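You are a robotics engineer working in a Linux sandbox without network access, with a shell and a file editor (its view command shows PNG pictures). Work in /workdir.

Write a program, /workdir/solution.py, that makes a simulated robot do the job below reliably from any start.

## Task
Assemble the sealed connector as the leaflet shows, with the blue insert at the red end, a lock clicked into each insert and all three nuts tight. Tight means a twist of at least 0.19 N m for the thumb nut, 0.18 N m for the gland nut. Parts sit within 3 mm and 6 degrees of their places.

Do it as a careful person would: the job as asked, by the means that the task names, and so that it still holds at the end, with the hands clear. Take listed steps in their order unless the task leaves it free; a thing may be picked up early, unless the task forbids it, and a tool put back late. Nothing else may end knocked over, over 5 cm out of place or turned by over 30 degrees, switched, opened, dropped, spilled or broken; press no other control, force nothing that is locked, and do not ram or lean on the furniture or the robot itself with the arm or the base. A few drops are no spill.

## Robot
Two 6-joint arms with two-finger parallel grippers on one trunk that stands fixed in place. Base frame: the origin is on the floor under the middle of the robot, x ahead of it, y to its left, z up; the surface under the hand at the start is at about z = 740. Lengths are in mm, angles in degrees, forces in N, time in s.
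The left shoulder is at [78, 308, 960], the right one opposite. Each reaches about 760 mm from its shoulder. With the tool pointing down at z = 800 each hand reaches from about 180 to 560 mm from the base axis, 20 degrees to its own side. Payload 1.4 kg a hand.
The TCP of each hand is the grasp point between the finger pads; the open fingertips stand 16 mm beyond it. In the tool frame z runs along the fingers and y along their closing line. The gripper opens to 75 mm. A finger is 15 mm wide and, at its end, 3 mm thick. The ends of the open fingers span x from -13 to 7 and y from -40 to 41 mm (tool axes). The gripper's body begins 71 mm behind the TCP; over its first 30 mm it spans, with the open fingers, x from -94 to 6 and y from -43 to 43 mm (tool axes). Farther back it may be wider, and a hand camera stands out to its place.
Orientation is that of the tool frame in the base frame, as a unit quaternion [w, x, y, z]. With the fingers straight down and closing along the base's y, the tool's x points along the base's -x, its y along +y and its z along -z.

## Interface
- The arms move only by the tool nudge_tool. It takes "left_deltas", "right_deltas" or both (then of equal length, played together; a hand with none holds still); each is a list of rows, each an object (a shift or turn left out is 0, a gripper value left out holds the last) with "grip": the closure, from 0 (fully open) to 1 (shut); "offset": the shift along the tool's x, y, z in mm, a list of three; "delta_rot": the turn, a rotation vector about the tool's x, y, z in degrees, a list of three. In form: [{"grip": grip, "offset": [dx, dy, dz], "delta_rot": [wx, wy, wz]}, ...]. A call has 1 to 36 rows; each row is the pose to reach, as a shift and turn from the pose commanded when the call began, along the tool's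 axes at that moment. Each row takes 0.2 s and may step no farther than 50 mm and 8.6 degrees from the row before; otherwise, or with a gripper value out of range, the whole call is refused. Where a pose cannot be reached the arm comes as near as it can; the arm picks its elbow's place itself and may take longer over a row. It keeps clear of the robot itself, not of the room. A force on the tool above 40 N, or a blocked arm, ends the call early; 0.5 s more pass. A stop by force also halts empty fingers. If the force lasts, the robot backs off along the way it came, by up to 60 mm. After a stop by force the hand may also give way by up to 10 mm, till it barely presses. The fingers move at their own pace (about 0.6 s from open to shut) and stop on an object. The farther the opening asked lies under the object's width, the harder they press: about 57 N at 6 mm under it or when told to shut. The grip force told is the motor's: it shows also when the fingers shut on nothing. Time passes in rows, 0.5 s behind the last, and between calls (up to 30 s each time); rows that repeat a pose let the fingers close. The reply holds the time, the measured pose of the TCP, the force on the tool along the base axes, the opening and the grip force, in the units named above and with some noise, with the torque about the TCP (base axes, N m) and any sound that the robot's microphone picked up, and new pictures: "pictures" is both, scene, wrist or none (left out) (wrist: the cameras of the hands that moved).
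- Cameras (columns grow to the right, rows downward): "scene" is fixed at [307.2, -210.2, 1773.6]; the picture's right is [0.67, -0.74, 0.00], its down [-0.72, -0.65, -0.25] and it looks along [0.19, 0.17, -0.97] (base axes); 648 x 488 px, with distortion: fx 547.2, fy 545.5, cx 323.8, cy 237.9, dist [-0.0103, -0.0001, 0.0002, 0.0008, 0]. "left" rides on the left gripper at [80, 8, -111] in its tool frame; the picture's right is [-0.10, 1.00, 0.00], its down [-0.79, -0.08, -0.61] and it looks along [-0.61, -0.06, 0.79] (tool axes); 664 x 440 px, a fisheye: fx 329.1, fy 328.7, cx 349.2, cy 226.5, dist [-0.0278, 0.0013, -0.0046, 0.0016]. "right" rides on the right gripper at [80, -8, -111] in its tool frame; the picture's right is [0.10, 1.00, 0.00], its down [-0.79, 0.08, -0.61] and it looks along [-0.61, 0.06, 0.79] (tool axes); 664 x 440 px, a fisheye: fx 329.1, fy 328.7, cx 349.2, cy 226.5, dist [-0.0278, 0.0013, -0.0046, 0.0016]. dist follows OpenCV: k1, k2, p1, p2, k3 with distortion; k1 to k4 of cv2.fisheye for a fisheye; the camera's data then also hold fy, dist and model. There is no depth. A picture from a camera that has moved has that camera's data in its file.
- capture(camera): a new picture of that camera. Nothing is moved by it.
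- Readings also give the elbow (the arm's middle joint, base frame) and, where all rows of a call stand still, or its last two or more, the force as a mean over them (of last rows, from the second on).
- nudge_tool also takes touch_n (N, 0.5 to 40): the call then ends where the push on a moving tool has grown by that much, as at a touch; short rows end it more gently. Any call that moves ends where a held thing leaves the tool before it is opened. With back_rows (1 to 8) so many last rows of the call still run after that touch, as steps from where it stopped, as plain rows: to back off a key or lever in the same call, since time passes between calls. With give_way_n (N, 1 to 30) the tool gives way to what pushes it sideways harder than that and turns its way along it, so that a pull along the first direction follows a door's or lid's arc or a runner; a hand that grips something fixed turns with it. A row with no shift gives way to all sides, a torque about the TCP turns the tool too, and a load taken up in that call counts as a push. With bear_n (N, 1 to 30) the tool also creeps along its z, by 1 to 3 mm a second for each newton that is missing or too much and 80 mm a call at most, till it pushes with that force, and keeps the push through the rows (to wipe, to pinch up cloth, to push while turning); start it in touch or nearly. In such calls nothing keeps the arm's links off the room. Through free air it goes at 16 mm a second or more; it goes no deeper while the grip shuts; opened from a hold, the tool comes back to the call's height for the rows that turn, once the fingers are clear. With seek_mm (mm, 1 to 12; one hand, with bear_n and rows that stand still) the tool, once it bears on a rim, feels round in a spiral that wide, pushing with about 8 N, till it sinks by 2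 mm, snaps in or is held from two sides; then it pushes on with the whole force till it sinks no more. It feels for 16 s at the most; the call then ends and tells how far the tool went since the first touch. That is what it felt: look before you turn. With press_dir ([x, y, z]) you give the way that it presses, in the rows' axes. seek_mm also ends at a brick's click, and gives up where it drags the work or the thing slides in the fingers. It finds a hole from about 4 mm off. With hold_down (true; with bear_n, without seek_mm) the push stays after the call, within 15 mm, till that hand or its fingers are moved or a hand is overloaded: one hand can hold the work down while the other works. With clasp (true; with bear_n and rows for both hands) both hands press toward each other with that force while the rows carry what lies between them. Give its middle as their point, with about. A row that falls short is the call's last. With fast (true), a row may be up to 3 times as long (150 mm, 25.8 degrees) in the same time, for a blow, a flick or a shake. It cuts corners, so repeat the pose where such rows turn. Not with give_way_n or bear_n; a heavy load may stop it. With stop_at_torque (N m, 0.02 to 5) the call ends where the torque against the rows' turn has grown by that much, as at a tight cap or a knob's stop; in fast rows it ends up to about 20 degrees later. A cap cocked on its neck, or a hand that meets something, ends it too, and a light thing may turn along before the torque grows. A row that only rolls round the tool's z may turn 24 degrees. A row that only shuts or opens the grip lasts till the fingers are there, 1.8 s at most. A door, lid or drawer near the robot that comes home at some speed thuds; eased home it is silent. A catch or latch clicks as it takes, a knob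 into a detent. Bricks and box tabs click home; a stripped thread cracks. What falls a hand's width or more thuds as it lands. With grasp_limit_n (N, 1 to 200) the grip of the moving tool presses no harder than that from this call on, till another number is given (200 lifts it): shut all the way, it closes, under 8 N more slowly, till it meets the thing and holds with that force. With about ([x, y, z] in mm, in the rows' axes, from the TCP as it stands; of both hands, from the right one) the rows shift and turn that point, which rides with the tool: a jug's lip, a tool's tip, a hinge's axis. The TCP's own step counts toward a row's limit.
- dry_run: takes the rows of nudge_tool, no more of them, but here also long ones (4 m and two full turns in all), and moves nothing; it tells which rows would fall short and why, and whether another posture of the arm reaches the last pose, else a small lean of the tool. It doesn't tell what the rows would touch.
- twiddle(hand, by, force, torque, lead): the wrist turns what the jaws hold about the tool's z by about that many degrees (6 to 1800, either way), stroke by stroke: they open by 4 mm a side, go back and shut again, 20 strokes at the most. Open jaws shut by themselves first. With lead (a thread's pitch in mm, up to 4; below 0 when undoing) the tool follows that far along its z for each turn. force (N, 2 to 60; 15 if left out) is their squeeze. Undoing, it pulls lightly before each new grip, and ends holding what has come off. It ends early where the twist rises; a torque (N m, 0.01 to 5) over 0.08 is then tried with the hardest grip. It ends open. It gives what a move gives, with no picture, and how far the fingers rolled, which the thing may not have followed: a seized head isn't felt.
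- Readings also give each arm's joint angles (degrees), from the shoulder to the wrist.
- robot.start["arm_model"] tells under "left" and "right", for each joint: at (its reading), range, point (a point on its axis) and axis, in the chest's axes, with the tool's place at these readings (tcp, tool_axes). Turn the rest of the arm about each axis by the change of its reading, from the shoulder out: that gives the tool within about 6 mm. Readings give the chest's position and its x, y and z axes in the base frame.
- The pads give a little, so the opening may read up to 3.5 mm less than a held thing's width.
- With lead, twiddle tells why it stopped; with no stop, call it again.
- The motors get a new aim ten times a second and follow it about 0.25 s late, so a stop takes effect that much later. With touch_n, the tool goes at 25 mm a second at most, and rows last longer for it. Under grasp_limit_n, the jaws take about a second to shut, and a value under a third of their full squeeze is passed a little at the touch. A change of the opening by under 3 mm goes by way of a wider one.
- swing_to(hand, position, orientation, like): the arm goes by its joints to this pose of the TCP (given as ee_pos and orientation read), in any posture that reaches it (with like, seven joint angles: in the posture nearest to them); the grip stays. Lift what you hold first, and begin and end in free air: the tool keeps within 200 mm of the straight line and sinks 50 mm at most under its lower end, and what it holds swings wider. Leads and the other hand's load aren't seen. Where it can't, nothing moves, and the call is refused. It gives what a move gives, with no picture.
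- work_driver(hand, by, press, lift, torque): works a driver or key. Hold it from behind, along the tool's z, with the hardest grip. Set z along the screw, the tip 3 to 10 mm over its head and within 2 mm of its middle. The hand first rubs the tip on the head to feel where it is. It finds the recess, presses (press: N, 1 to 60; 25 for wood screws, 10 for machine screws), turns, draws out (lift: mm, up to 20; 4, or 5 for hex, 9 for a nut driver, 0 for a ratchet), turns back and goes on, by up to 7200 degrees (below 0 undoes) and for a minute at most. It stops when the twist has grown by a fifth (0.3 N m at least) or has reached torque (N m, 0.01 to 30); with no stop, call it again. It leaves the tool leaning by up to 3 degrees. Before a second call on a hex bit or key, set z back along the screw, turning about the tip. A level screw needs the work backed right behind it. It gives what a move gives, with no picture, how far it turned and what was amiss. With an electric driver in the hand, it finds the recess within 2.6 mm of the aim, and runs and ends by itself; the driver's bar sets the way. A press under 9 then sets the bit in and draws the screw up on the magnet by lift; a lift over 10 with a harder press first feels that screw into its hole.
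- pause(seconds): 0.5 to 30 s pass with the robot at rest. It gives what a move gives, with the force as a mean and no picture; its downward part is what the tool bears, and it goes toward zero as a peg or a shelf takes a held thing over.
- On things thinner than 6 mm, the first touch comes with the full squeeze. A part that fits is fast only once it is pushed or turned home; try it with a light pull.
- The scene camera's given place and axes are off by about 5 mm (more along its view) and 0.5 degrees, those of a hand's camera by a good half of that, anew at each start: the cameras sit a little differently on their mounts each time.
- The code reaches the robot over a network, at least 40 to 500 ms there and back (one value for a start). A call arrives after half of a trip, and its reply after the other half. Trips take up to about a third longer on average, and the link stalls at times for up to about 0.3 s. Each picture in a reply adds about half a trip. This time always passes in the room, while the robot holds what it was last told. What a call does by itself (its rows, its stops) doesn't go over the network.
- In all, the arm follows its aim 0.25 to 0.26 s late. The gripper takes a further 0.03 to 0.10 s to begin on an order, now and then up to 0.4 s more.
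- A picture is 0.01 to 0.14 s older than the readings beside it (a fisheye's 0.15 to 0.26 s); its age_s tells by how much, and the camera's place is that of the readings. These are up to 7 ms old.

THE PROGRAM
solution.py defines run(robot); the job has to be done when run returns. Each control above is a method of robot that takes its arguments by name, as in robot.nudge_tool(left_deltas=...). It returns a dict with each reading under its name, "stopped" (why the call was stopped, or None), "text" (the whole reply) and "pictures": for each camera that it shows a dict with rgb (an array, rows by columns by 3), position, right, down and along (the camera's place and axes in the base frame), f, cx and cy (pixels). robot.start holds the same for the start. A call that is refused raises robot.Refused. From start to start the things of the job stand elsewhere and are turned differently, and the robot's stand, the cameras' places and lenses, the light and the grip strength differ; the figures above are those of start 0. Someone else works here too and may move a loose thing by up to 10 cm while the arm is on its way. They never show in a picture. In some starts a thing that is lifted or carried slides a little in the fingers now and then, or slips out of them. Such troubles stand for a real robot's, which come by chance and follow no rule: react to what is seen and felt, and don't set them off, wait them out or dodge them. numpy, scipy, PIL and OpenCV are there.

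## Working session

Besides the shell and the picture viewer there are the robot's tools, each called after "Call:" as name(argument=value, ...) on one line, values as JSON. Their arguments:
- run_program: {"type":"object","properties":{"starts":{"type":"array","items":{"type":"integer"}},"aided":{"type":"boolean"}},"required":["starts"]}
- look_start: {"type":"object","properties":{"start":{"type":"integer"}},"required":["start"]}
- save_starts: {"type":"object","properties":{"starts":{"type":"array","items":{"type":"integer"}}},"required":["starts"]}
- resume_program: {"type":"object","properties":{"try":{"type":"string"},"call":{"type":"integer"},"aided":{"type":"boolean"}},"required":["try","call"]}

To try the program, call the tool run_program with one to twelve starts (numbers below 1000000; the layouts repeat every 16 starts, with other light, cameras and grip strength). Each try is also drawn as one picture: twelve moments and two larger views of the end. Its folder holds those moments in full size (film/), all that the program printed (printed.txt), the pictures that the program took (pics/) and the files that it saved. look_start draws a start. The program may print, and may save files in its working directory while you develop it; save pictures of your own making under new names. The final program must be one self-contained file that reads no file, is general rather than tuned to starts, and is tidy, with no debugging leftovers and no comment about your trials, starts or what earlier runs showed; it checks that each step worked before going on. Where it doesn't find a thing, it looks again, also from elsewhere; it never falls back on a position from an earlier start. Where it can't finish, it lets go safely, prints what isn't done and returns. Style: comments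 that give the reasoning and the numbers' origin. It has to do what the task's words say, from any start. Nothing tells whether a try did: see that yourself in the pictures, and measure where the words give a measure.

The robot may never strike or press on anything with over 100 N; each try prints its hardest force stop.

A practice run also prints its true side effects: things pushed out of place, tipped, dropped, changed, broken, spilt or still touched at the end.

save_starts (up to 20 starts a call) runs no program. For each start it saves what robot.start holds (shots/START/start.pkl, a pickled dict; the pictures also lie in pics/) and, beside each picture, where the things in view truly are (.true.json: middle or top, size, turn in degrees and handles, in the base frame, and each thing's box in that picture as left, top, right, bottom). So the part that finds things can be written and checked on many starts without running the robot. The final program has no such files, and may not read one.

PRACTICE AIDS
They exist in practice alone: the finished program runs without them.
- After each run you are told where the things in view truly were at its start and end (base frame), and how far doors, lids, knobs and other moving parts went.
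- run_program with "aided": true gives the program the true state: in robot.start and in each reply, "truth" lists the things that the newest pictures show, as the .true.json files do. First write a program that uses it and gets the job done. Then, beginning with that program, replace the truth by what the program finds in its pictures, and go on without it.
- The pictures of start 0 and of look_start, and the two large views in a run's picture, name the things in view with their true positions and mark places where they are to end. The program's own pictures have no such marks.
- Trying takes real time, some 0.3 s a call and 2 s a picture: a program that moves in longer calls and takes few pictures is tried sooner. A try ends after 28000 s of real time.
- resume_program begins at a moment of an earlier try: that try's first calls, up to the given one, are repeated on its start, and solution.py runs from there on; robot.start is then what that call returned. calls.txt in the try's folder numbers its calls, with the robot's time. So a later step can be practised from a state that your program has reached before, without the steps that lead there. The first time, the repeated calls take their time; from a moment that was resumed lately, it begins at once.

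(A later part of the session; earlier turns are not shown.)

```bash
cd /workdir; wc src/*.py dev/*.py; cat src/a_geom.py src/b_arm.py
```

```text
   100    391   2467 src/a_geom.py
   153    971   7622 src/b_arm.py
   127    678   5493 src/c_model.py
    73    678   4466 src/d_parts.py
   198   1299  10489 src/e_view.py
    91    575   4565 src/f_calib.py
    82    455   3648 src/h_plan.py
    26    135   1308 src/z_dbg.py
    79    290   4518 dev/H.py
   851   5182  40059 dev/S.py
    55    169   2924 dev/base.py
    76    219   3844 dev/base2.py
    11     50    544 dev/build.py
    38    111   2595 dev/c1.py
    15     59    982 dev/conv.py
    27     45   1655 dev/e1.py
    42     93   2164 dev/e2.py
    61    105   3350 dev/e3.py
    23     63   1258 dev/e4.py
    31    100   1774 dev/e5.py
    24     64   1249 dev/f1.py
    58    165   3586 dev/f2.py
    12     48    753 dev/f3.py
    27     67   1607 dev/f4.py
    15     44    688 dev/f5.py
    17     47    826 dev/f6.py
    46    134   2799 dev/f7.py
    13     37    831 dev/f8.py
    17     88   1145 dev/g1.py
    14     44    880 dev/g2.py
    38    119   2277 dev/g3.py
    18     90   1252 dev/g4.py
     5     24    521 dev/g5.py
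    51    199   2754 dev/k1.py
    17     57    738 dev/k2.py
    11     21    734 dev/k3.py
    17     43    915 dev/k4.py
    14     73    985 dev/k5.py
    22     90   1297 dev/k6.py
    27     64   1499 dev/kin0.py
    10     49    743 dev/lay.py
    19     65   1378 dev/parts0.py
    12     36    510 dev/show.py
    12     32    626 dev/t1.py
    39    110   2326 dev/t2.py
    18     60    927 dev/t3.py
    18     39   1157 dev/t4.py
    18     61   1079 dev/t5.py
    16     52    700 dev/view.py
   129    276   6697 dev/vis0.py
   194    729  13110 dev/x0.py
    11     25    554 dev/x1.py
    40    127   2803 dev/x10.py
    62    177   3942 dev/x11.py
    43    136   3129 dev/x12.py
    27     73   1497 dev/x2.py
    20     47   1415 dev/x3.py
    25    101   1914 dev/x4.py
     8     22    320 dev/x5.py
    17     57   1047 dev/x6.py
    23     70   1399 dev/x7.py
    20     52   1285 dev/x8.py
    24     56   1388 dev/x9.py
  3427  15638 183007 total
import functools
import itertools
import math

import cv2
import numpy as np
from scipy.optimize import least_squares
from scipy.spatial import ConvexHull

TABLE = 740.0   # height of the work surface in the base frame, from the task


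class Setback(Exception):
    """A step did not work; the job looks again and tries once more."""


# ---------------------------------------------------------------- geometry
# Poses are 4 x 4 matrices; lengths are in mm and angles in degrees.

def rot(*vector):
    return cv2.Rodrigues(np.radians(np.array(vector, float).ravel()))[0]


def rotvec(R):
    """The rotation vector of R, by way of the quaternion, which stays exact near a half turn."""
    (a, b, c), (d, e, f), (g, h, i) = R[:3, :3]
    K = np.array([[1 + a + e + i, h - f, c - g, d - b], [h - f, 1 + a - e - i, b + d, c + g],
                  [c - g, b + d, 1 - a + e - i, f + h], [d - b, c + g, f + h, 1 - a - e + i]])
    q = K[K.diagonal().argmax()]
    q = q if q[0] >= 0 else -q
    size = norm(q[1:])
    return q[1:] * (math.degrees(2 * math.atan2(size, q[0])) / max(size, 1e-12))


def norm(v):
    return math.sqrt(float(np.dot(v, v)))


def frame(R=None, p=(0, 0, 0)):
    T = np.eye(4)
    if R is not None:
        T[:3, :3] = R
    T[:3, 3] = p
    return T


def shift(x, y, z):
    return frame(None, (x, y, z))


def turn(x, y, z):
    return frame(rot(x, y, z))


def inv(T):
    return frame(T[:3, :3].T, -T[:3, :3].T @ T[:3, 3])


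def apply(T, points):
    return np.asarray(points, float) @ T[:3, :3].T + T[:3, 3]


def twist(x):
    return frame(rot(x[3:]), x[:3])


def untwist(T):
    return np.r_[T[:3, 3], rotvec(T)]


def gap(A, B):
    """Distance and angle between two poses."""
    return norm(A[:3, 3] - B[:3, 3]), norm(rotvec(A[:3, :3].T @ B[:3, :3]))


def between(A, B, share):
    R = A[:3, :3] @ rot(share * rotvec(A[:3, :3].T @ B[:3, :3]))
    return frame(R, A[:3, 3] + share * (B[:3, 3] - A[:3, 3]))


def raised(T, height):
    return shift(0, 0, height) @ T


def on_table(x, y, yaw):
    return frame(rot(0, 0, yaw), (x, y, TABLE))


def heading(T):
    return math.degrees(math.atan2(T[1, 0], T[0, 0]))


def lean(T):
    return math.degrees(math.acos(min(1.0, max(-1.0, T[2, 2]))))


def downward(yaw, pitch=0.0, roll=0.0):
    """Tool orientation with the fingers down; a positive pitch points them away from the camera."""
    return rot(0, 0, yaw) @ rot(0, -pitch, 0) @ rot(roll, 0, 0) @ np.diag([-1.0, 1.0, -1.0])


# ---------------------------------------------------------------- arms
# Link lengths, worked out from robot.start["arm_model"]: first axis to shoulder, upper arm,
# forearm, wrist link, and the TCP as seen from where the last two axes cross.
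SHOULDER, UPPER_ARM, FOREARM, WRIST = 20.0, 264.0, 252.3, 74.0
TCP_OFFSET = np.array([44.0, 0.0, 166.3])
ELBOW_ZERO = 13.76   # the elbow's reading with the arm straight
JOINTS = [0, 1, 3, 4, 5, 6]   # the third of the seven readings is a dummy


class Arm:
    """One arm. Its poses are true ones: the readings, corrected by the errors that calibration finds.

    errors: six joint offsets, a shift of the whole arm, and a twist of the hand on its wrist.
    mount: the camera's pose in the hand.
    """

    def __init__(self, robot, side):
        self.robot, self.side = robot, side
        self.sign = 1 if side == "right" else -1
        model = robot.start["arm_model"][side]
        self.base = np.array(robot.start["chest position"]) + [*model["point"][0][:2], 0.0]
        self.low, self.high = np.array(model["range"])[JOINTS].T
        self.correct(np.zeros(15))
        self.read(robot.start)
        self.aim = self.reading
        self.mount = inv(self.reading) @ camera_frame(robot.start["pictures"][side])

    def correct(self, errors):
        self.errors = errors
        self.before, self.after = shift(*errors[6:9]), twist(errors[9:])
        self.undo = inv(self.before), inv(self.after)

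    def forward(self, q):
        s = self.sign
        T = frame(rot(0, 0, s * q[0]), self.base) @ frame(rot(0, q[1], 0), (SHOULDER, 0, 0))
        T = T @ frame(rot(0, q[2] - ELBOW_ZERO, 0), (0, 0, UPPER_ARM))
        T = T @ frame(rot(0, q[3] + ELBOW_ZERO, 0), (0, 0, FOREARM))
        T = T @ frame(rot(s * (q[4] - 90), 0, 0), (0, 0, WRIST))
        return T @ turn(0, 0, s * q[5]) @ frame(None, TCP_OFFSET)

    def inverse(self, T):
        """Joint angles for a tool pose (elbow up), and how much farther the arm could stretch."""
        wx, wy, wz = T[:3, 3] - T[:3, :3] @ TCP_OFFSET - self.base
        (xx, _, zx), (xy, _, zy), (xz, _, zz) = T[:3, :3].tolist()
        swing = math.atan2(wy, wx)
        c, s = math.cos(swing), math.sin(swing)
        out = math.asin(max(-1.0, min(1.0, zy * c - zx * s)))
        link = math.atan2(zx * c + zy * s, zz) % math.tau
        r = math.hypot(wx, wy) - SHOULDER - WRIST * math.sin(link)
        h = wz - WRIST * math.cos(link)
        span = math.hypot(r, h)
        cosine = (span ** 2 - UPPER_ARM ** 2 - FOREARM ** 2) / (2 * UPPER_ARM * FOREARM)
        bend = math.acos(max(-1.0, min(1.0, cosine)))
        upper = math.atan2(r, h) - math.atan2(FOREARM * math.sin(bend),
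                                              UPPER_ARM + FOREARM * math.cos(bend))
        roll = math.atan2((xy * c - xx * s) / max(math.cos(out), 1e-6),
                          (xx * c + xy * s) * math.cos(link) - xz * math.sin(link))
        q = np.degrees([self.sign * swing, upper, bend, link - upper - bend,
                        math.pi / 2 - self.sign * out, self.sign * roll])
        return q + [0, 0, ELBOW_ZERO, -ELBOW_ZERO, 0, 0], UPPER_ARM + FOREARM - span

    def place_of(self, q):
        """Where the hand truly is when the motors read q."""
        return self.before @ self.forward(q + self.errors[:6]) @ self.after

    def joints(self, T):
        q, stretch = self.inverse(self.undo[0] @ T @ self.undo[1])
        return q - self.errors[:6], stretch

    def slack(self, T):
        """Least room left at T, in mm of stretch or degrees to a joint's end; below 0: no reach."""
        q, stretch = self.joints(T)
        return min(stretch, (q - self.low).min(), (self.high - q).min())

    def true_pose(self, reading):
        return self.place_of(self.inverse(reading)[0])

    def as_read(self, T):
        return self.forward(self.joints(T)[0])

    @property
    def pose(self):
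        return self.true_pose(self.reading)

    def read(self, reply):
        w, x, y, z = reply[self.side + "_orientation"]
        size = math.sqrt(x * x + y * y + z * z)
        R = rot(np.array([x, y, z]) / size * math.degrees(2 * math.atan2(size, w)))
        self.reading = frame(R, reply[self.side + "_ee_pos"])
        self.opening = reply[self.side + "_grip_width"]
        self.force = np.array(reply.get(self.side + "_mean force", reply[self.side + "_wrist_force"]))
        self.reply = reply

    def send(self, poses, opening=None, look=False, **options):
        """Play true poses as rows. Returns whether all were played to their end."""
        rows = []
        for T in poses:
            step = untwist(inv(self.aim) @ self.as_read(T))
            rows.append({"offset": step[:3].tolist(), "delta_rot": step[3:].tolist()})
            if opening is not None:
                rows[-1]["grip"] = float(np.clip(1 - opening / FULL_OPENING, 0, 1))
        if look:
            options["pictures"] = "wrist"
        self.read(self.robot.nudge_tool(**{self.side + "_deltas": rows}, **options))
        whole = not self.reply["stopped"] and "out of reach" not in self.reply["text"]
        log(self.side[0], len(rows), 'at', self.pose[:3, 3].round(1), 'err', untwist(inv(frame(None, poses[-1][:3, 3])) @ self.pose @ frame(poses[-1][:3, :3].T)).round(1), 'F', self.force.round(1), 'w', self.opening, {k: v for k, v in options.items() if k != 'pictures'} or '', extra(self.reply))  # DBG
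        self.aim = self.as_read(poses[-1]) if whole else self.reading
        return whole

    def follow(self, poses, opening=None, look=False, **options):
        """Like send, for any number of poses. A picture lags by up to 0.26 s, so rest before it."""
        poses = list(poses) + [poses[-1]] * look
        while len(poses) > 18:   # 18 rows of 8 degrees stay under a half turn
            if not self.send(poses[:18], opening, **options):
                return False
            poses = poses[18:]
        return self.send(poses, opening, look, **options)

    def line(self, T, pace=25.0, rest=0, **options):
        """Straight to T, by at most pace mm a row.

        Rows count from the last command, which friction and load keep a little off the hand.
        Counting from the reading instead carries that gap along, and so cancels it.
        """
        self.aim, start = self.reading, self.pose
        distance, angle = gap(start, T)
        count = max(1, math.ceil(max(distance / pace, angle / 7.0)))
        return self.follow([between(start, T, (i + 1) / count) for i in range(count)] + [T] * rest,
                           **options)

    def arc(self, A, B, pace=40.0):
        """Poses from A to B along a straight line in the joints, which is in reach throughout."""
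        a, b = self.joints(A)[0], self.joints(B)[0]
        for count in itertools.count(max(1, math.ceil(gap(A, B)[0] / pace))):
            poses = [self.place_of(a + (b - a) * i / count) for i in range(count + 1)]
            steps = np.array([gap(P, Q) for P, Q in zip(poses, poses[1:])])
            if (steps.max(0) <= (pace, 8.0)).all():
                return poses[1:]

    def stay(self, rows=1, **options):
        self.aim = self.reading
        return self.send([self.pose] * rows, **options)

    def picture(self):
        """What the hand's camera sees now: from the last reply if that holds it, else taken anew."""
        data = self.reply["pictures"].get(self.side) if self.reply is not self.robot.start else None
        if data is None:
            data = self.robot.capture(camera=self.side)["pictures"][self.side]
        view = View(data, self)
        keep(view, self)  # DBG
        return view
```

```bash
cd /workdir; cat src/c_model.py src/d_parts.py
```

```text
# ---------------------------------------------------------------- shapes

class Shape:
    """A rigid thing: convex solids that hide and collide, and the edges that a camera sees of it.

    solids: (planes, corners); points and tangents: samples along the edges;
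    rounds: (pose, radius, height) of cylinders, whose outline depends on the view.
    """

    def __init__(self, solids=(), points=np.zeros((0, 3)), tangents=np.zeros((0, 3)), rounds=()):
        self.solids, self.points, self.tangents = list(solids), points, tangents
        self.rounds = list(rounds)

    def __add__(self, other):
        return Shape(self.solids + other.solids, np.vstack([self.points, other.points]),
                     np.vstack([self.tangents, other.tangents]), self.rounds + other.rounds)

    def at(self, T):
        solids = [(planes @ inv(T), apply(T, corners)) for planes, corners in self.solids]
        return Shape(solids, apply(T, self.points), self.tangents @ T[:3, :3].T,
                     [(T @ C, radius, height) for C, radius, height in self.rounds])

    def body(self):
        return Shape(self.solids)

    @property
    def corners(self):
        return np.vstack([corners for _, corners in self.solids])

    def hides(self, points, eye, margin=-0.12):
        """Which points cannot be seen from eye. A negative margin keeps the shape's own edges."""
        hidden = np.zeros(len(points), bool)
        for planes, _ in self.solids:
            near = points @ planes[:, :3].T + (planes[:, 3] - margin)
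            far = planes[:, :3] @ eye + (planes[:, 3] - margin)
            cross = near / (near - far + 1e-12)
            enter = np.where(near > 0, np.where(far > 0, 2.0, cross), 0.0).max(1)
            leave = np.where((near <= 0) & (far > 0), cross, 1.0).min(1)
            hidden |= enter < leave
        return hidden

    def edges(self, eye):
        """Points and tangents of the edges that show from eye."""
        points, tangents = [self.points], [self.tangents]
        for C, radius, height in self.rounds:
            x, y, _ = apply(inv(C), eye)
            if math.hypot(x, y) > radius:
                half = math.acos(radius / math.hypot(x, y))
                for angle in math.atan2(y, x) + np.array([-half, half]):
                    foot = radius * np.array([math.cos(angle), math.sin(angle), 0.0])
                    side = path([foot, foot + [0, 0, height]]).at(C)
                    points.append(side.points)
                    tangents.append(side.tangents)
        points, tangents = np.vstack(points), np.vstack(tangents)
        seen = ~self.hides(points, eye)
        return points[seen], tangents[seen]

    def distance(self, points):
        """How far each point lies outside (a lower bound); negative inside."""
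        far = np.full(len(points), np.inf)
        for planes, _ in self.solids:
            far = np.minimum(far, (points @ planes[:, :3].T + planes[:, 3]).max(1))
        return far

    def skin(self, spacing):
        """Points all over the solids' faces."""
        points = []
        for _, corners in self.solids:
            for a, b, c in corners[ConvexHull(corners).simplices]:
                count = math.ceil(max(norm(b - a), norm(c - a), norm(c - b)) / spacing)
                points += [a + ((b - a) * i + (c - a) * j) / count
                           for i in range(count + 1) for j in range(count + 1 - i)]
        points = np.array(points)
        return points[np.unique((points / (0.6 * spacing)).round(), axis=0, return_index=True)[1]]


def path(corners, closed=False, spacing=1.6):
    """Edges from corner to corner. Long ones are sampled more thinly, so that no edge rules."""
    corners = np.array(corners, float)
    points, tangents = [], []
    for a, b in zip(corners, np.roll(corners, -1, 0) if closed else corners[1:]):
        length = norm(b - a)
        count = max(1, round(min(length / spacing, 12 + length / (4 * spacing))))
        points.append(a + (np.arange(count)[:, None] + 0.5) / count * (b - a))
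        tangents.append(np.tile((b - a) / length, (count, 1)))
    return Shape((), np.vstack(points), np.vstack(tangents))


def oblong(x, y, z):
    return [(-x, -y, z), (x, -y, z), (x, y, z), (-x, y, z)]


def hole(x, y, z):
    return path(oblong(x, y, z), closed=True)


def ring(radius, z):
    angles = np.linspace(0, math.tau, max(12, round(3.5 * radius)), endpoint=False)
    c, s = np.cos(angles), np.sin(angles)
    return Shape((), np.c_[radius * c, radius * s, 0 * c + z], np.c_[-s, c, 0 * c])


def solid(corners):
    corners = np.array(corners, float)
    return Shape([(np.unique(ConvexHull(corners).equations.round(6), axis=0), corners)])


def block(x, y, low, high, foot=True):
    """A box of half widths x and y between two heights."""
    bottom, top = oblong(x, y, low), oblong(x, y, high)
    shape = solid(bottom + top) + path(top, closed=True)
    for a, b in zip(bottom, top):
        shape += path([a, b])
    return shape + path(bottom, closed=True) if foot else shape


def drum(radius, low, high, rims=True):
    angles = np.linspace(0, math.tau, 16, endpoint=False)
    shape = solid([(radius * math.cos(a), radius * math.sin(a), z) for a in angles for z in (low, high)])
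    shape += Shape(rounds=[(shift(0, 0, low), radius, height := high - low)])
    return shape + ring(radius, low) + ring(radius, low + height) if rims else shape


def row_of(shape, places):
    return sum((shape.at(shift(x, 0, 0)) for x in places), Shape())


# The hand in its tool frame, from the task's figures and from the fingers' outline in pictures.
FULL_OPENING = 75.0
PAD = np.array([1.0, 0.0, 10.0])   # middle of the fingers' ends, 6 mm from the tip and from either side


def fingers(opening):
    """Each finger is a triangular plate that thickens from 2.5 mm at its tip to 24 mm at its root."""
    return sum((shape.at(shift(0, side * opening / 2, 0)) for side, shape in FINGER.items()), Shape())


FINGER = {side: solid([(x, side * y, z) for z, back, thick in ((16, -5, 2.5), (-8, -29, 7.5))
                       for x in (7, back) for y in (0, thick)])
          + solid([(x, side * y, z) for z, back, thick in ((-8, -29, 7.5), (-46, -68, 24), (-71, -90, 24))
                   for x in (7, back) for y in (0, thick)]) for side in (-1, 1)}
PALM = solid([(x, y, z) for x in (-94, 7) for y in (-43, 43) for z in (-58, -101)])
CAMERA = solid([(x, y, z) for x in (7, 94) for y in (-22, 22) for z in (-97, -130)])


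# What the camera sees of the fully open fingers: outer edge, back edge, inner edge of the tip, tip.
FINGER_OUTLINE = sum((path([(x, side * y, z) for x, y, z in edge], spacing=spacing) for side in (-1, 1)
                      for edge, spacing in (([(6.5, 41.4, 14), (6.5, 45.1, -7)], 1.6),
                                            ([(6.5, 46.9, -13), (6.5, 58.15, -40)], 1.6),
                                            ([(-9.5, 37.8, 12), (-45.5, 40.55, -24)], 1.6),
                                            ([(-3.5, 37.75, 16), (4.5, 37.7, 16)], 1.6),
                                            ([(7.1, 38.1, 16), (7.1, 39.5, 16)], 0.3))), Shape())


class Kind:
    """A kind of part. Its frame has the origin in the middle of its underside and z up.

    holds: (yaw of the closing line from the y axis, width, place of the pads);
    floor: how low the fingers may reach on it, so that they clear what it is fitted to;
    turns: the turns about z that leave it the same.
    """

    def __init__(self, name, shape, holds, floor, turns=(0, 180)):
        self.name, self.shape, self.holds, self.floor, self.turns = name, shape, holds, floor, turns
        self.size = np.ptp(shape.corners, axis=0)


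# The parts' measures come from fitting these shapes to close pictures of them.
POCKETS = (-36.0, -12.0, 12.0, 36.0)   # along the shell's x, from the red end
STUDS = (-64.0, 64.0)
DECK, COLLAR, STUD_TOP = 16.0, 26.0, 80.5   # heights on the shell
ROUND = range(0, 360, 15)

SHELL = Kind("shell",
             block(88, 28, 0, 2, foot=False) + block(76, 27, 2, DECK, foot=False)
             + row_of(path([(0, -27, 2), (0, 27, 2)]), (-76, 76))
             + block(49, 18.45, DECK, COLLAR) + row_of(hole(9.68, 15.18, COLLAR), POCKETS)
             + row_of(drum(2.85, DECK + 2, STUD_TOP, rims=False) + ring(2.85, STUD_TOP), STUDS),
             [(0, 54, (x, 0, 10)) for x in (0, -20, 20)] + [(90, 4.6, (0, 0, 22))], 3.5, turns=(0,))
INSERTS = [Kind(colour + " insert", block(9.42, 14.89, 2.6, 36.1) + hole(2.7, 10, 36.1)
                + solid(oblong(7.5, 13, 0) + oblong(9.3, 14.8, 2.6)),
                [(0, 30, (0, 0, 30)), (90, 19, (0, 0, 30))], 25) for colour in ("blue", "white", "green", "yellow")]
LOCK = Kind("lock", block(3.77, 11.76, 10.5, 20) + block(2.42, 10, 2, 11)
            + solid(oblong(1, 8.5, 0) + oblong(2.3, 9.9, 2)),
            [(0, 24, (0, 0, 16)), (90, 8, (0, 0, 16))], 11.5)
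GASKET = Kind("gasket",
              row_of(solid(oblong(12.55, 25.95, 0) + oblong(12.55, 25.95, 4.55)), (-62.35, 62.35))
              + sum((solid(oblong(74.9, 3.32, 0) + oblong(74.9, 3.32, 4.55)).at(shift(0, y, 0))
                     for y in (-22.63, 22.63)), Shape())
              + sum((hole(74.9, 25.95, z) + hole(49.8, 19.3, z) for z in (0, 4.55)), Shape())
              + row_of(hole(3.7, 3.7, 4.55), STUDS),
              [(0, 52, (x, 0, 0)) for x in (0, -20, 20)], 0.7)
HOOD = Kind("hood", block(74.8, 25.85, 0, 45.3) + row_of(hole(3.5, 3.5, 45.3), STUDS)
            + drum(11, 45.3, 56.5) + ring(7.4, 56.5),
            [(0, 52, (0, 0, 30))] + [(yaw, 22, (0, 0, 54)) for yaw in (45, 90, 135)], 15)
THUMB_NUT = Kind("thumb nut", drum(7, 0, 4, rims=False) + drum(12.95, 4, 13.9) + ring(2.95, 13.9),
                 [(yaw, 26, (0, 0, 7)) for yaw in ROUND[:12]], 2.5, turns=ROUND)
GLAND_NUT = Kind("gland nut", drum(17, 0, 12.3) + drum(15.45, 12.3, 17.8) + ring(5.65, 17.8),
                 [(yaw, 34, (0, 0, 7)) for yaw in ROUND[:12]], 2.5, turns=ROUND)
```

```bash
cd /workdir; cat src/e_view.py src/f_calib.py
```

```text
# ---------------------------------------------------------------- seeing

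def camera_frame(data):
    u, _, v = np.linalg.svd(np.array([data["right"], data["down"], data["along"]], float).T)
    return frame(u @ v, data["position"])


def lookup(image, uv):
    uv = np.ascontiguousarray(uv, np.float32)
    flat = uv.reshape(-1, uv.shape[-2], 2) if uv.ndim > 2 else uv[None]
    values = cv2.remap(image, flat, None, cv2.INTER_LINEAR, borderMode=cv2.BORDER_REPLICATE)
    return values.reshape(uv.shape[:-1] + image.shape[2:])


class View:
    """A picture of a hand's fisheye camera, with the place that it was taken from."""

    def __init__(self, data, arm):
        self.data, self.arm, self.reading = data, arm, arm.reading
        self.opening = arm.opening
        self.focal = np.array([data["f"], data["fy"]])
        self.centre = np.array([data["cx"], data["cy"]])
        self.lens = np.r_[1.0, data["dist"]][::-1]
        self.image = cv2.GaussianBlur(data["rgb"].astype(np.float32), (0, 0), 0.7)
        self.size = np.array(self.image.shape[1::-1])
        self.play = np.zeros(6)   # what the arm's error model leaves unexplained in this one view
        self.place()

    def place(self):
        self.hand = self.arm.true_pose(self.reading) @ twist(self.play)
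        self.camera = self.hand @ self.arm.mount
        self.eye = self.camera[:3, 3]
        self.gripper = (fingers(self.opening) + PALM).at(self.hand)

    def project(self, points):
        local = (points - self.eye) @ self.camera[:3, :3]
        r = np.hypot(local[..., 0], local[..., 1]) + 1e-9
        angle = np.minimum(np.arctan2(r, local[..., 2]), 1.5)
        bent = angle * np.polyval(self.lens, angle * angle)
        return local[..., :2] * (bent / r)[..., None] * self.focal + self.centre

    def rays(self, uv):
        m = (np.asarray(uv, float) - self.centre) / self.focal
        bent = np.hypot(m[..., 0], m[..., 1]) + 1e-9
        angle = bent
        for _ in range(4):
            angle = bent / np.polyval(self.lens, angle * angle)
        local = np.concatenate([m * (np.sin(angle) / bent)[..., None], np.cos(angle)[..., None]], -1)
        return local @ self.camera[:3, :3].T

    def on_plane(self, uv, z):
        rays = self.rays(uv)
        return self.eye + rays * ((z - self.eye[2]) / np.minimum(rays[..., 2:], -0.05))

    def framed(self, uv, border=3):
        """Inside the picture and inside the lens's circle, which is about 345 px in radius."""
        inside = (uv > border).all(-1) & (uv < self.size - 1 - border).all(-1)
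        return inside & (np.linalg.norm(uv - self.centre, axis=-1) < 335)

    def shows(self, points, others=Shape(), margin=1.0):
        seen = self.framed(self.project(points)) & ~self.gripper.hides(points, self.eye, margin)
        return seen & ~others.hides(points, self.eye, 0.5)

    def normals(self, points, tangents):
        uv = self.project(points)
        along = self.project(points + 0.1 * tangents) - uv
        along /= np.linalg.norm(along, axis=-1, keepdims=True) + 1e-12
        return uv, along[..., ::-1] * [1, -1]

    def find_edges(self, uv, normals, window):
        """For each point, how far along its normal the likeliest edge lies (px), and its contrast."""
        steps = np.arange(-window - 1, window + 1.01, 0.5)
        along = normals[:, ::-1] * [1, -1]
        strip = sum(lookup(self.image, (uv + side * along)[:, None] + steps[:, None] * normals[:, None])
                    for side in (-1.3, 0.0, 1.3)) / 3
        slope = np.linalg.norm(strip[:, 2:] - strip[:, :-2], axis=2)
        contrast = slope / np.sqrt(strip[:, 1:-1].mean(2) + 10)   # grain grows with the root of the light
        steps = steps[2:-2]
        peak = (slope[:, 1:-1] >= slope[:, :-2]) & (slope[:, 1:-1] > slope[:, 2:])
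        merit = peak * np.minimum(contrast[:, 1:-1], 1.5) * np.exp(-0.5 * (steps / (0.6 * window)) ** 2)
        best, rows = merit.argmax(1), np.arange(len(uv))
        a, b, c = (slope[rows, best + i] for i in range(3))
        offset = steps[best] + np.clip(0.25 * (a - c) / np.minimum(a - 2 * b + c, -1e-6), -0.5, 0.5)
        return offset, contrast[rows, best + 1] * peak[rows, best]

    def crests(self):
        """The picture's edges, thinned and made alike in strength, as vectors at twice their angle.

        Doubling the angle drops the sign of the contrast, which depends on what lies behind a part.
        """
        gx, gy = (cv2.Sobel(self.image, -1, *order) / 8 for order in ((1, 0), (0, 1)))
        field = np.dstack([(gx * gx - gy * gy).sum(2), 2 * (gx * gy).sum(2)])
        size, angle = cv2.cartToPolar(field[..., 0], field[..., 1])
        pixels = np.dstack(np.meshgrid(*map(np.arange, self.size)))
        normal = np.dstack([np.cos(angle / 2), np.sin(angle / 2)])
        crest = (size >= lookup(size, pixels + normal)) & (size >= lookup(size, pixels - normal))
        trust = np.clip(np.sqrt(size / (self.image.mean(2) + 10)) / FAINT - 0.8, 0, 1) * crest
        return 3 * cv2.GaussianBlur(field * (trust / (size + 1e-6))[..., None], (0, 0), 1.2)

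    def votes(self, shape, pose, moves, others=Shape()):
        """About what share of a shape's edges lies on the picture's, for each shift of its pose."""
        points, tangents = shape.edges(apply(inv(pose), self.eye))
        points, tangents = apply(pose, points), tangents @ pose[:3, :3].T
        seen = np.flatnonzero(self.shows(points, others))
        seen = seen[::1 + len(seen) // 150]
        if len(seen) < 8:
            return np.zeros(len(moves))
        c, s = self.normals(points[seen], tangents[seen])[1].T
        found = lookup(self.crests, self.project(points[seen] + moves[:, None]))
        return (found[..., 0] * (c * c - s * s) + found[..., 1] * 2 * c * s).mean(1)


FAINT = 0.25   # the least contrast that stands out of the grain


class Fit:
    """The pose at which a shape's edges lie on those of one or more pictures.

    spread: how far the pose may lie from prior (mm and degrees, along and about axes).
    score: the share of the visible edges that was found; seen: how many points were visible.
    """

    def __init__(self, views, shape, pose, spread, prior=None, axes=np.eye(3), others=Shape(),
                 windows=(5, 3.5, 2.5, 2, 1.5), margin=1.0):
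        prior = pose if prior is None else prior
        stiff = np.diag(1 / np.array(spread, float) ** 2)
        pivot = shape.corners.mean(0) if shape.solids else shape.points.mean(0)
        for window in windows:
            centre = apply(pose, pivot)
            rows, misses, strength = [np.zeros((0, 6))], [np.zeros(0)], [np.zeros(0)]
            for view in views:
                points, tangents = shape.edges(apply(inv(pose), view.eye))
                points, tangents = apply(pose, points), tangents @ pose[:3, :3].T
                seen = view.shows(points, others, margin) if margin else view.framed(view.project(points))
                if not seen.any():
                    continue
                points = points[seen]
                uv, normals = view.normals(points, tangents[seen])
                slope = np.stack([((view.project(points + 0.05 * axis) - uv) * normals).sum(1) / 0.05
                                  for axis in axes.T], 1)
                rows.append(np.c_[slope, np.radians(np.cross((points - centre) @ axes, slope))])
                miss, contrast = view.find_edges(uv, normals, window)
                misses.append(miss)
                strength.append(contrast)
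            J, miss, contrast = np.vstack(rows), np.concatenate(misses), np.concatenate(strength)
            back = np.r_[(apply(prior, pivot) - centre) @ axes,
                         rotvec(prior[:3, :3] @ pose[:3, :3].T) @ axes]
            # Neighbouring samples err together, so each counts as if it were good to 1 px only.
            trust = np.clip(contrast / FAINT - 0.8, 0, 1)
            step = np.zeros(6)
            for _ in range(5):
                weight = trust / (1 + ((miss - J @ step) / (0.3 * window)) ** 2)
                self.information = J.T @ (J * weight[:, None])
                step = np.linalg.solve(self.information + stiff, J.T @ (weight * miss) + stiff @ back)
            pose = shift(*centre + axes @ step[:3]) @ frame(rot(axes @ step[3:])) @ shift(*-centre) @ pose
        self.pose, self.pivot, self.seen = pose, pivot, len(miss)
        self.pull = J.T @ (weight * (miss - J @ step))
        self.score = float((trust * (np.abs(miss - J @ step) < 0.8)).sum()) / max(self.seen, 12)
        self.doubt = np.sqrt(np.linalg.inv(self.information + stiff).diagonal())


def lattice(reach, step, axes=np.eye(3)):
    """Shifts on a grid, as far as reach along each of the axes."""
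    ticks = [np.arange(-(limit // step), limit // step + 1) * step for limit in reach]
    return np.array(list(itertools.product(*ticks))) @ axes.T


def likeliest(view, shape, poses, moves, others=Shape(), count=4):
    """The few best of all the poses under all the shifts, no two of them alike."""
    votes = np.array([view.votes(shape, pose, moves, others) for pose in poses])
    corners, chosen = shape.corners, []
    for index in np.argsort(-votes, axis=None)[:40 * count]:
        pose = shift(*moves[index % len(moves)]) @ poses[index // len(moves)]
        uv = view.project(apply(pose, corners))
        if all(np.linalg.norm(uv - other, axis=1).mean() > 3.5 for _, other in chosen):
            chosen.append((pose, uv))
            if len(chosen) == count:
                break
    return [pose for pose, _ in chosen]


def locate(view, shape, pose, spread, axes=np.eye(3), others=Shape()):
    """Like Fit, but searching first: a fit alone can settle on the far side of a thin wall."""
    spread, centre = np.array(spread, float), apply(pose, shape.corners.mean(0))
    step = norm(centre - view.eye) / 150   # about 2 px
    notch = math.degrees(3 * step / np.ptp(shape.corners, axis=0).max())
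    wide = spread[3:] == spread[3:].max()
    poses = [shift(*centre) @ turn(*angles) @ shift(*-centre) @ pose
             for angles in lattice(2 * spread[3:] * wide, notch, axes)]
    sight = np.abs((centre - view.eye) @ axes)   # a shift along the line of sight hardly shows
    moves = lattice(2.5 * spread[:3] * (sight < sight.max()), step, axes)
    fits = [Fit([view], shape, guess, spread, pose, axes, others)
            for guess in likeliest(view, shape, poses, moves, others)]
    return max(fits, key=lambda fit: fit.score)




# ---------------------------------------------------------------- calibration
# How large each of an arm's errors tends to be: the wrist joints carry the task's "2 to 6 degrees".
ERROR_SPREAD = np.array([0.7, 0.8, 0.8, 3.5, 1.5, 2.5] + [12.0] * 3 + [1.5] * 3 + [0.2] * 3)
PLAY_SPREAD = np.array([0.7] * 3 + [0.15] * 3)
FLAT = np.array([300, 300, 0.2, 0.1, 0.1, 90])   # a thing on the table can only slide and turn
LOOSE = np.array([300, 300, 300, 90, 90, 90])


def find_mount(arm, views):
    """The camera sits up to 7 mm off its given place; the outline of the open fingers shows where."""
    for view in views:
        view.camera, view.eye = arm.mount, arm.mount[:3, 3]
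    spread, home = [4, 4, 4, 0.3, 0.3, 0.3], np.eye(4)
    trials = [Fit(views[:2], FINGER_OUTLINE, shift(x, 0, z), spread, home, windows=(9, 6, 4, 2), margin=0)
              for x, z in ((0, 0), (5, -5), (-5, 5), (4, 4), (-4, -4))]
    best = max(trials, key=lambda fit: fit.score).pose
    fit = Fit(views, FINGER_OUTLINE, best, spread, home, windows=(3, 2, 1.5), margin=0)
    arm.mount = inv(fit.pose) @ arm.mount
    for view in views:
        view.place()
    return fit.score


class Spot:
    """A place where a thing stands or once stood. Seen from several postures, it calibrates the arms."""

    def __init__(self, pose, spread):
        self.pose, self.first, self.spread = pose, pose, spread


class Sighting:
    """What one picture says about a spot, in the camera's frame so that it outlasts a calibration."""

    def __init__(self, view, spot, fit):
        axes = np.kron(np.eye(2), view.camera[:3, :3])
        self.view, self.spot, self.pivot = view, spot, fit.pivot
        self.pose = inv(view.camera) @ fit.pose
        self.information, self.pull = axes.T @ fit.information @ axes, axes.T @ fit.pull

    def miss(self):
        pose = inv(self.view.camera) @ self.spot.pose
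        return np.r_[apply(pose, self.pivot) - apply(self.pose, self.pivot),
                     rotvec(pose[:3, :3] @ self.pose[:3, :3].T)]


def leverage(view):
    """How the hand shifts (at the base's origin) and turns with each error of the arm and the play."""
    arm, errors, columns = view.arm, view.arm.errors, []
    q = arm.inverse(view.reading)[0]
    for change in np.eye(21) * 1e-3:
        arm.correct(errors + change[:15])
        columns.append(untwist(arm.place_of(q) @ twist(view.play + change[15:]) @ inv(view.hand)) * 1e3)
    arm.correct(errors)
    return np.array(columns).T


def calibrate(arms, sightings, rounds=5):
    """Bundle adjustment of the arms' errors, each view's play and the spots' poses."""
    views = list(dict.fromkeys(s.view for s in sightings))
    pivots = {s.spot: s.pivot for s in sightings}
    unknown = {**dict.fromkeys(arms, ERROR_SPREAD), **dict.fromkeys(views, PLAY_SPREAD),
               **{spot: spot.spread for spot in pivots}}
    ends = np.cumsum([len(spread) for spread in unknown.values()])
    index = {key: np.arange(end - len(unknown[key]), end) for key, end in zip(unknown, ends)}
    stiff = 1 / np.concatenate(list(unknown.values())) ** 2
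    for count in range(rounds):
        drift = [np.r_[apply(spot.pose, pivot) - apply(spot.first, pivot),
                       rotvec(spot.pose[:3, :3] @ spot.first[:3, :3].T)] for spot, pivot in pivots.items()]
        H = np.diag(stiff)
        b = -stiff * np.concatenate([arm.errors for arm in arms] + [view.play for view in views] + drift)
        levers = {view: leverage(view) for view in views}
        for s in sightings:
            lever, miss = levers[s.view], s.miss()
            swing = np.radians(np.cross(lever[3:].T, apply(s.spot.pose, s.pivot))).T
            J = np.kron(np.eye(2), s.view.camera[:3, :3].T) @ np.c_[-np.r_[lever[:3] + swing, lever[3:]], np.eye(6)]
            # A false sighting loses its say; one that misses by 1 px all over counts half.
            weight = 0.5 / (1 + (count > 0) * (miss @ s.information @ miss) / 60)
            at = np.r_[index[s.view.arm], index[s.view], index[s.spot]]
            H[np.ix_(at, at)] += weight * J.T @ s.information @ J
            b[at] += weight * J.T @ (s.pull - s.information @ miss)
        step = np.linalg.solve(H, b)
        for arm in arms:
            arm.correct(arm.errors + step[index[arm]])
        for view in views:
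            view.play = view.play + step[index[view]]
            view.place()
        for spot, pivot in pivots.items():
            centre = apply(spot.pose, pivot)
            spot.pose = shift(*centre) @ twist(step[index[spot]]) @ shift(*-centre) @ spot.pose
```

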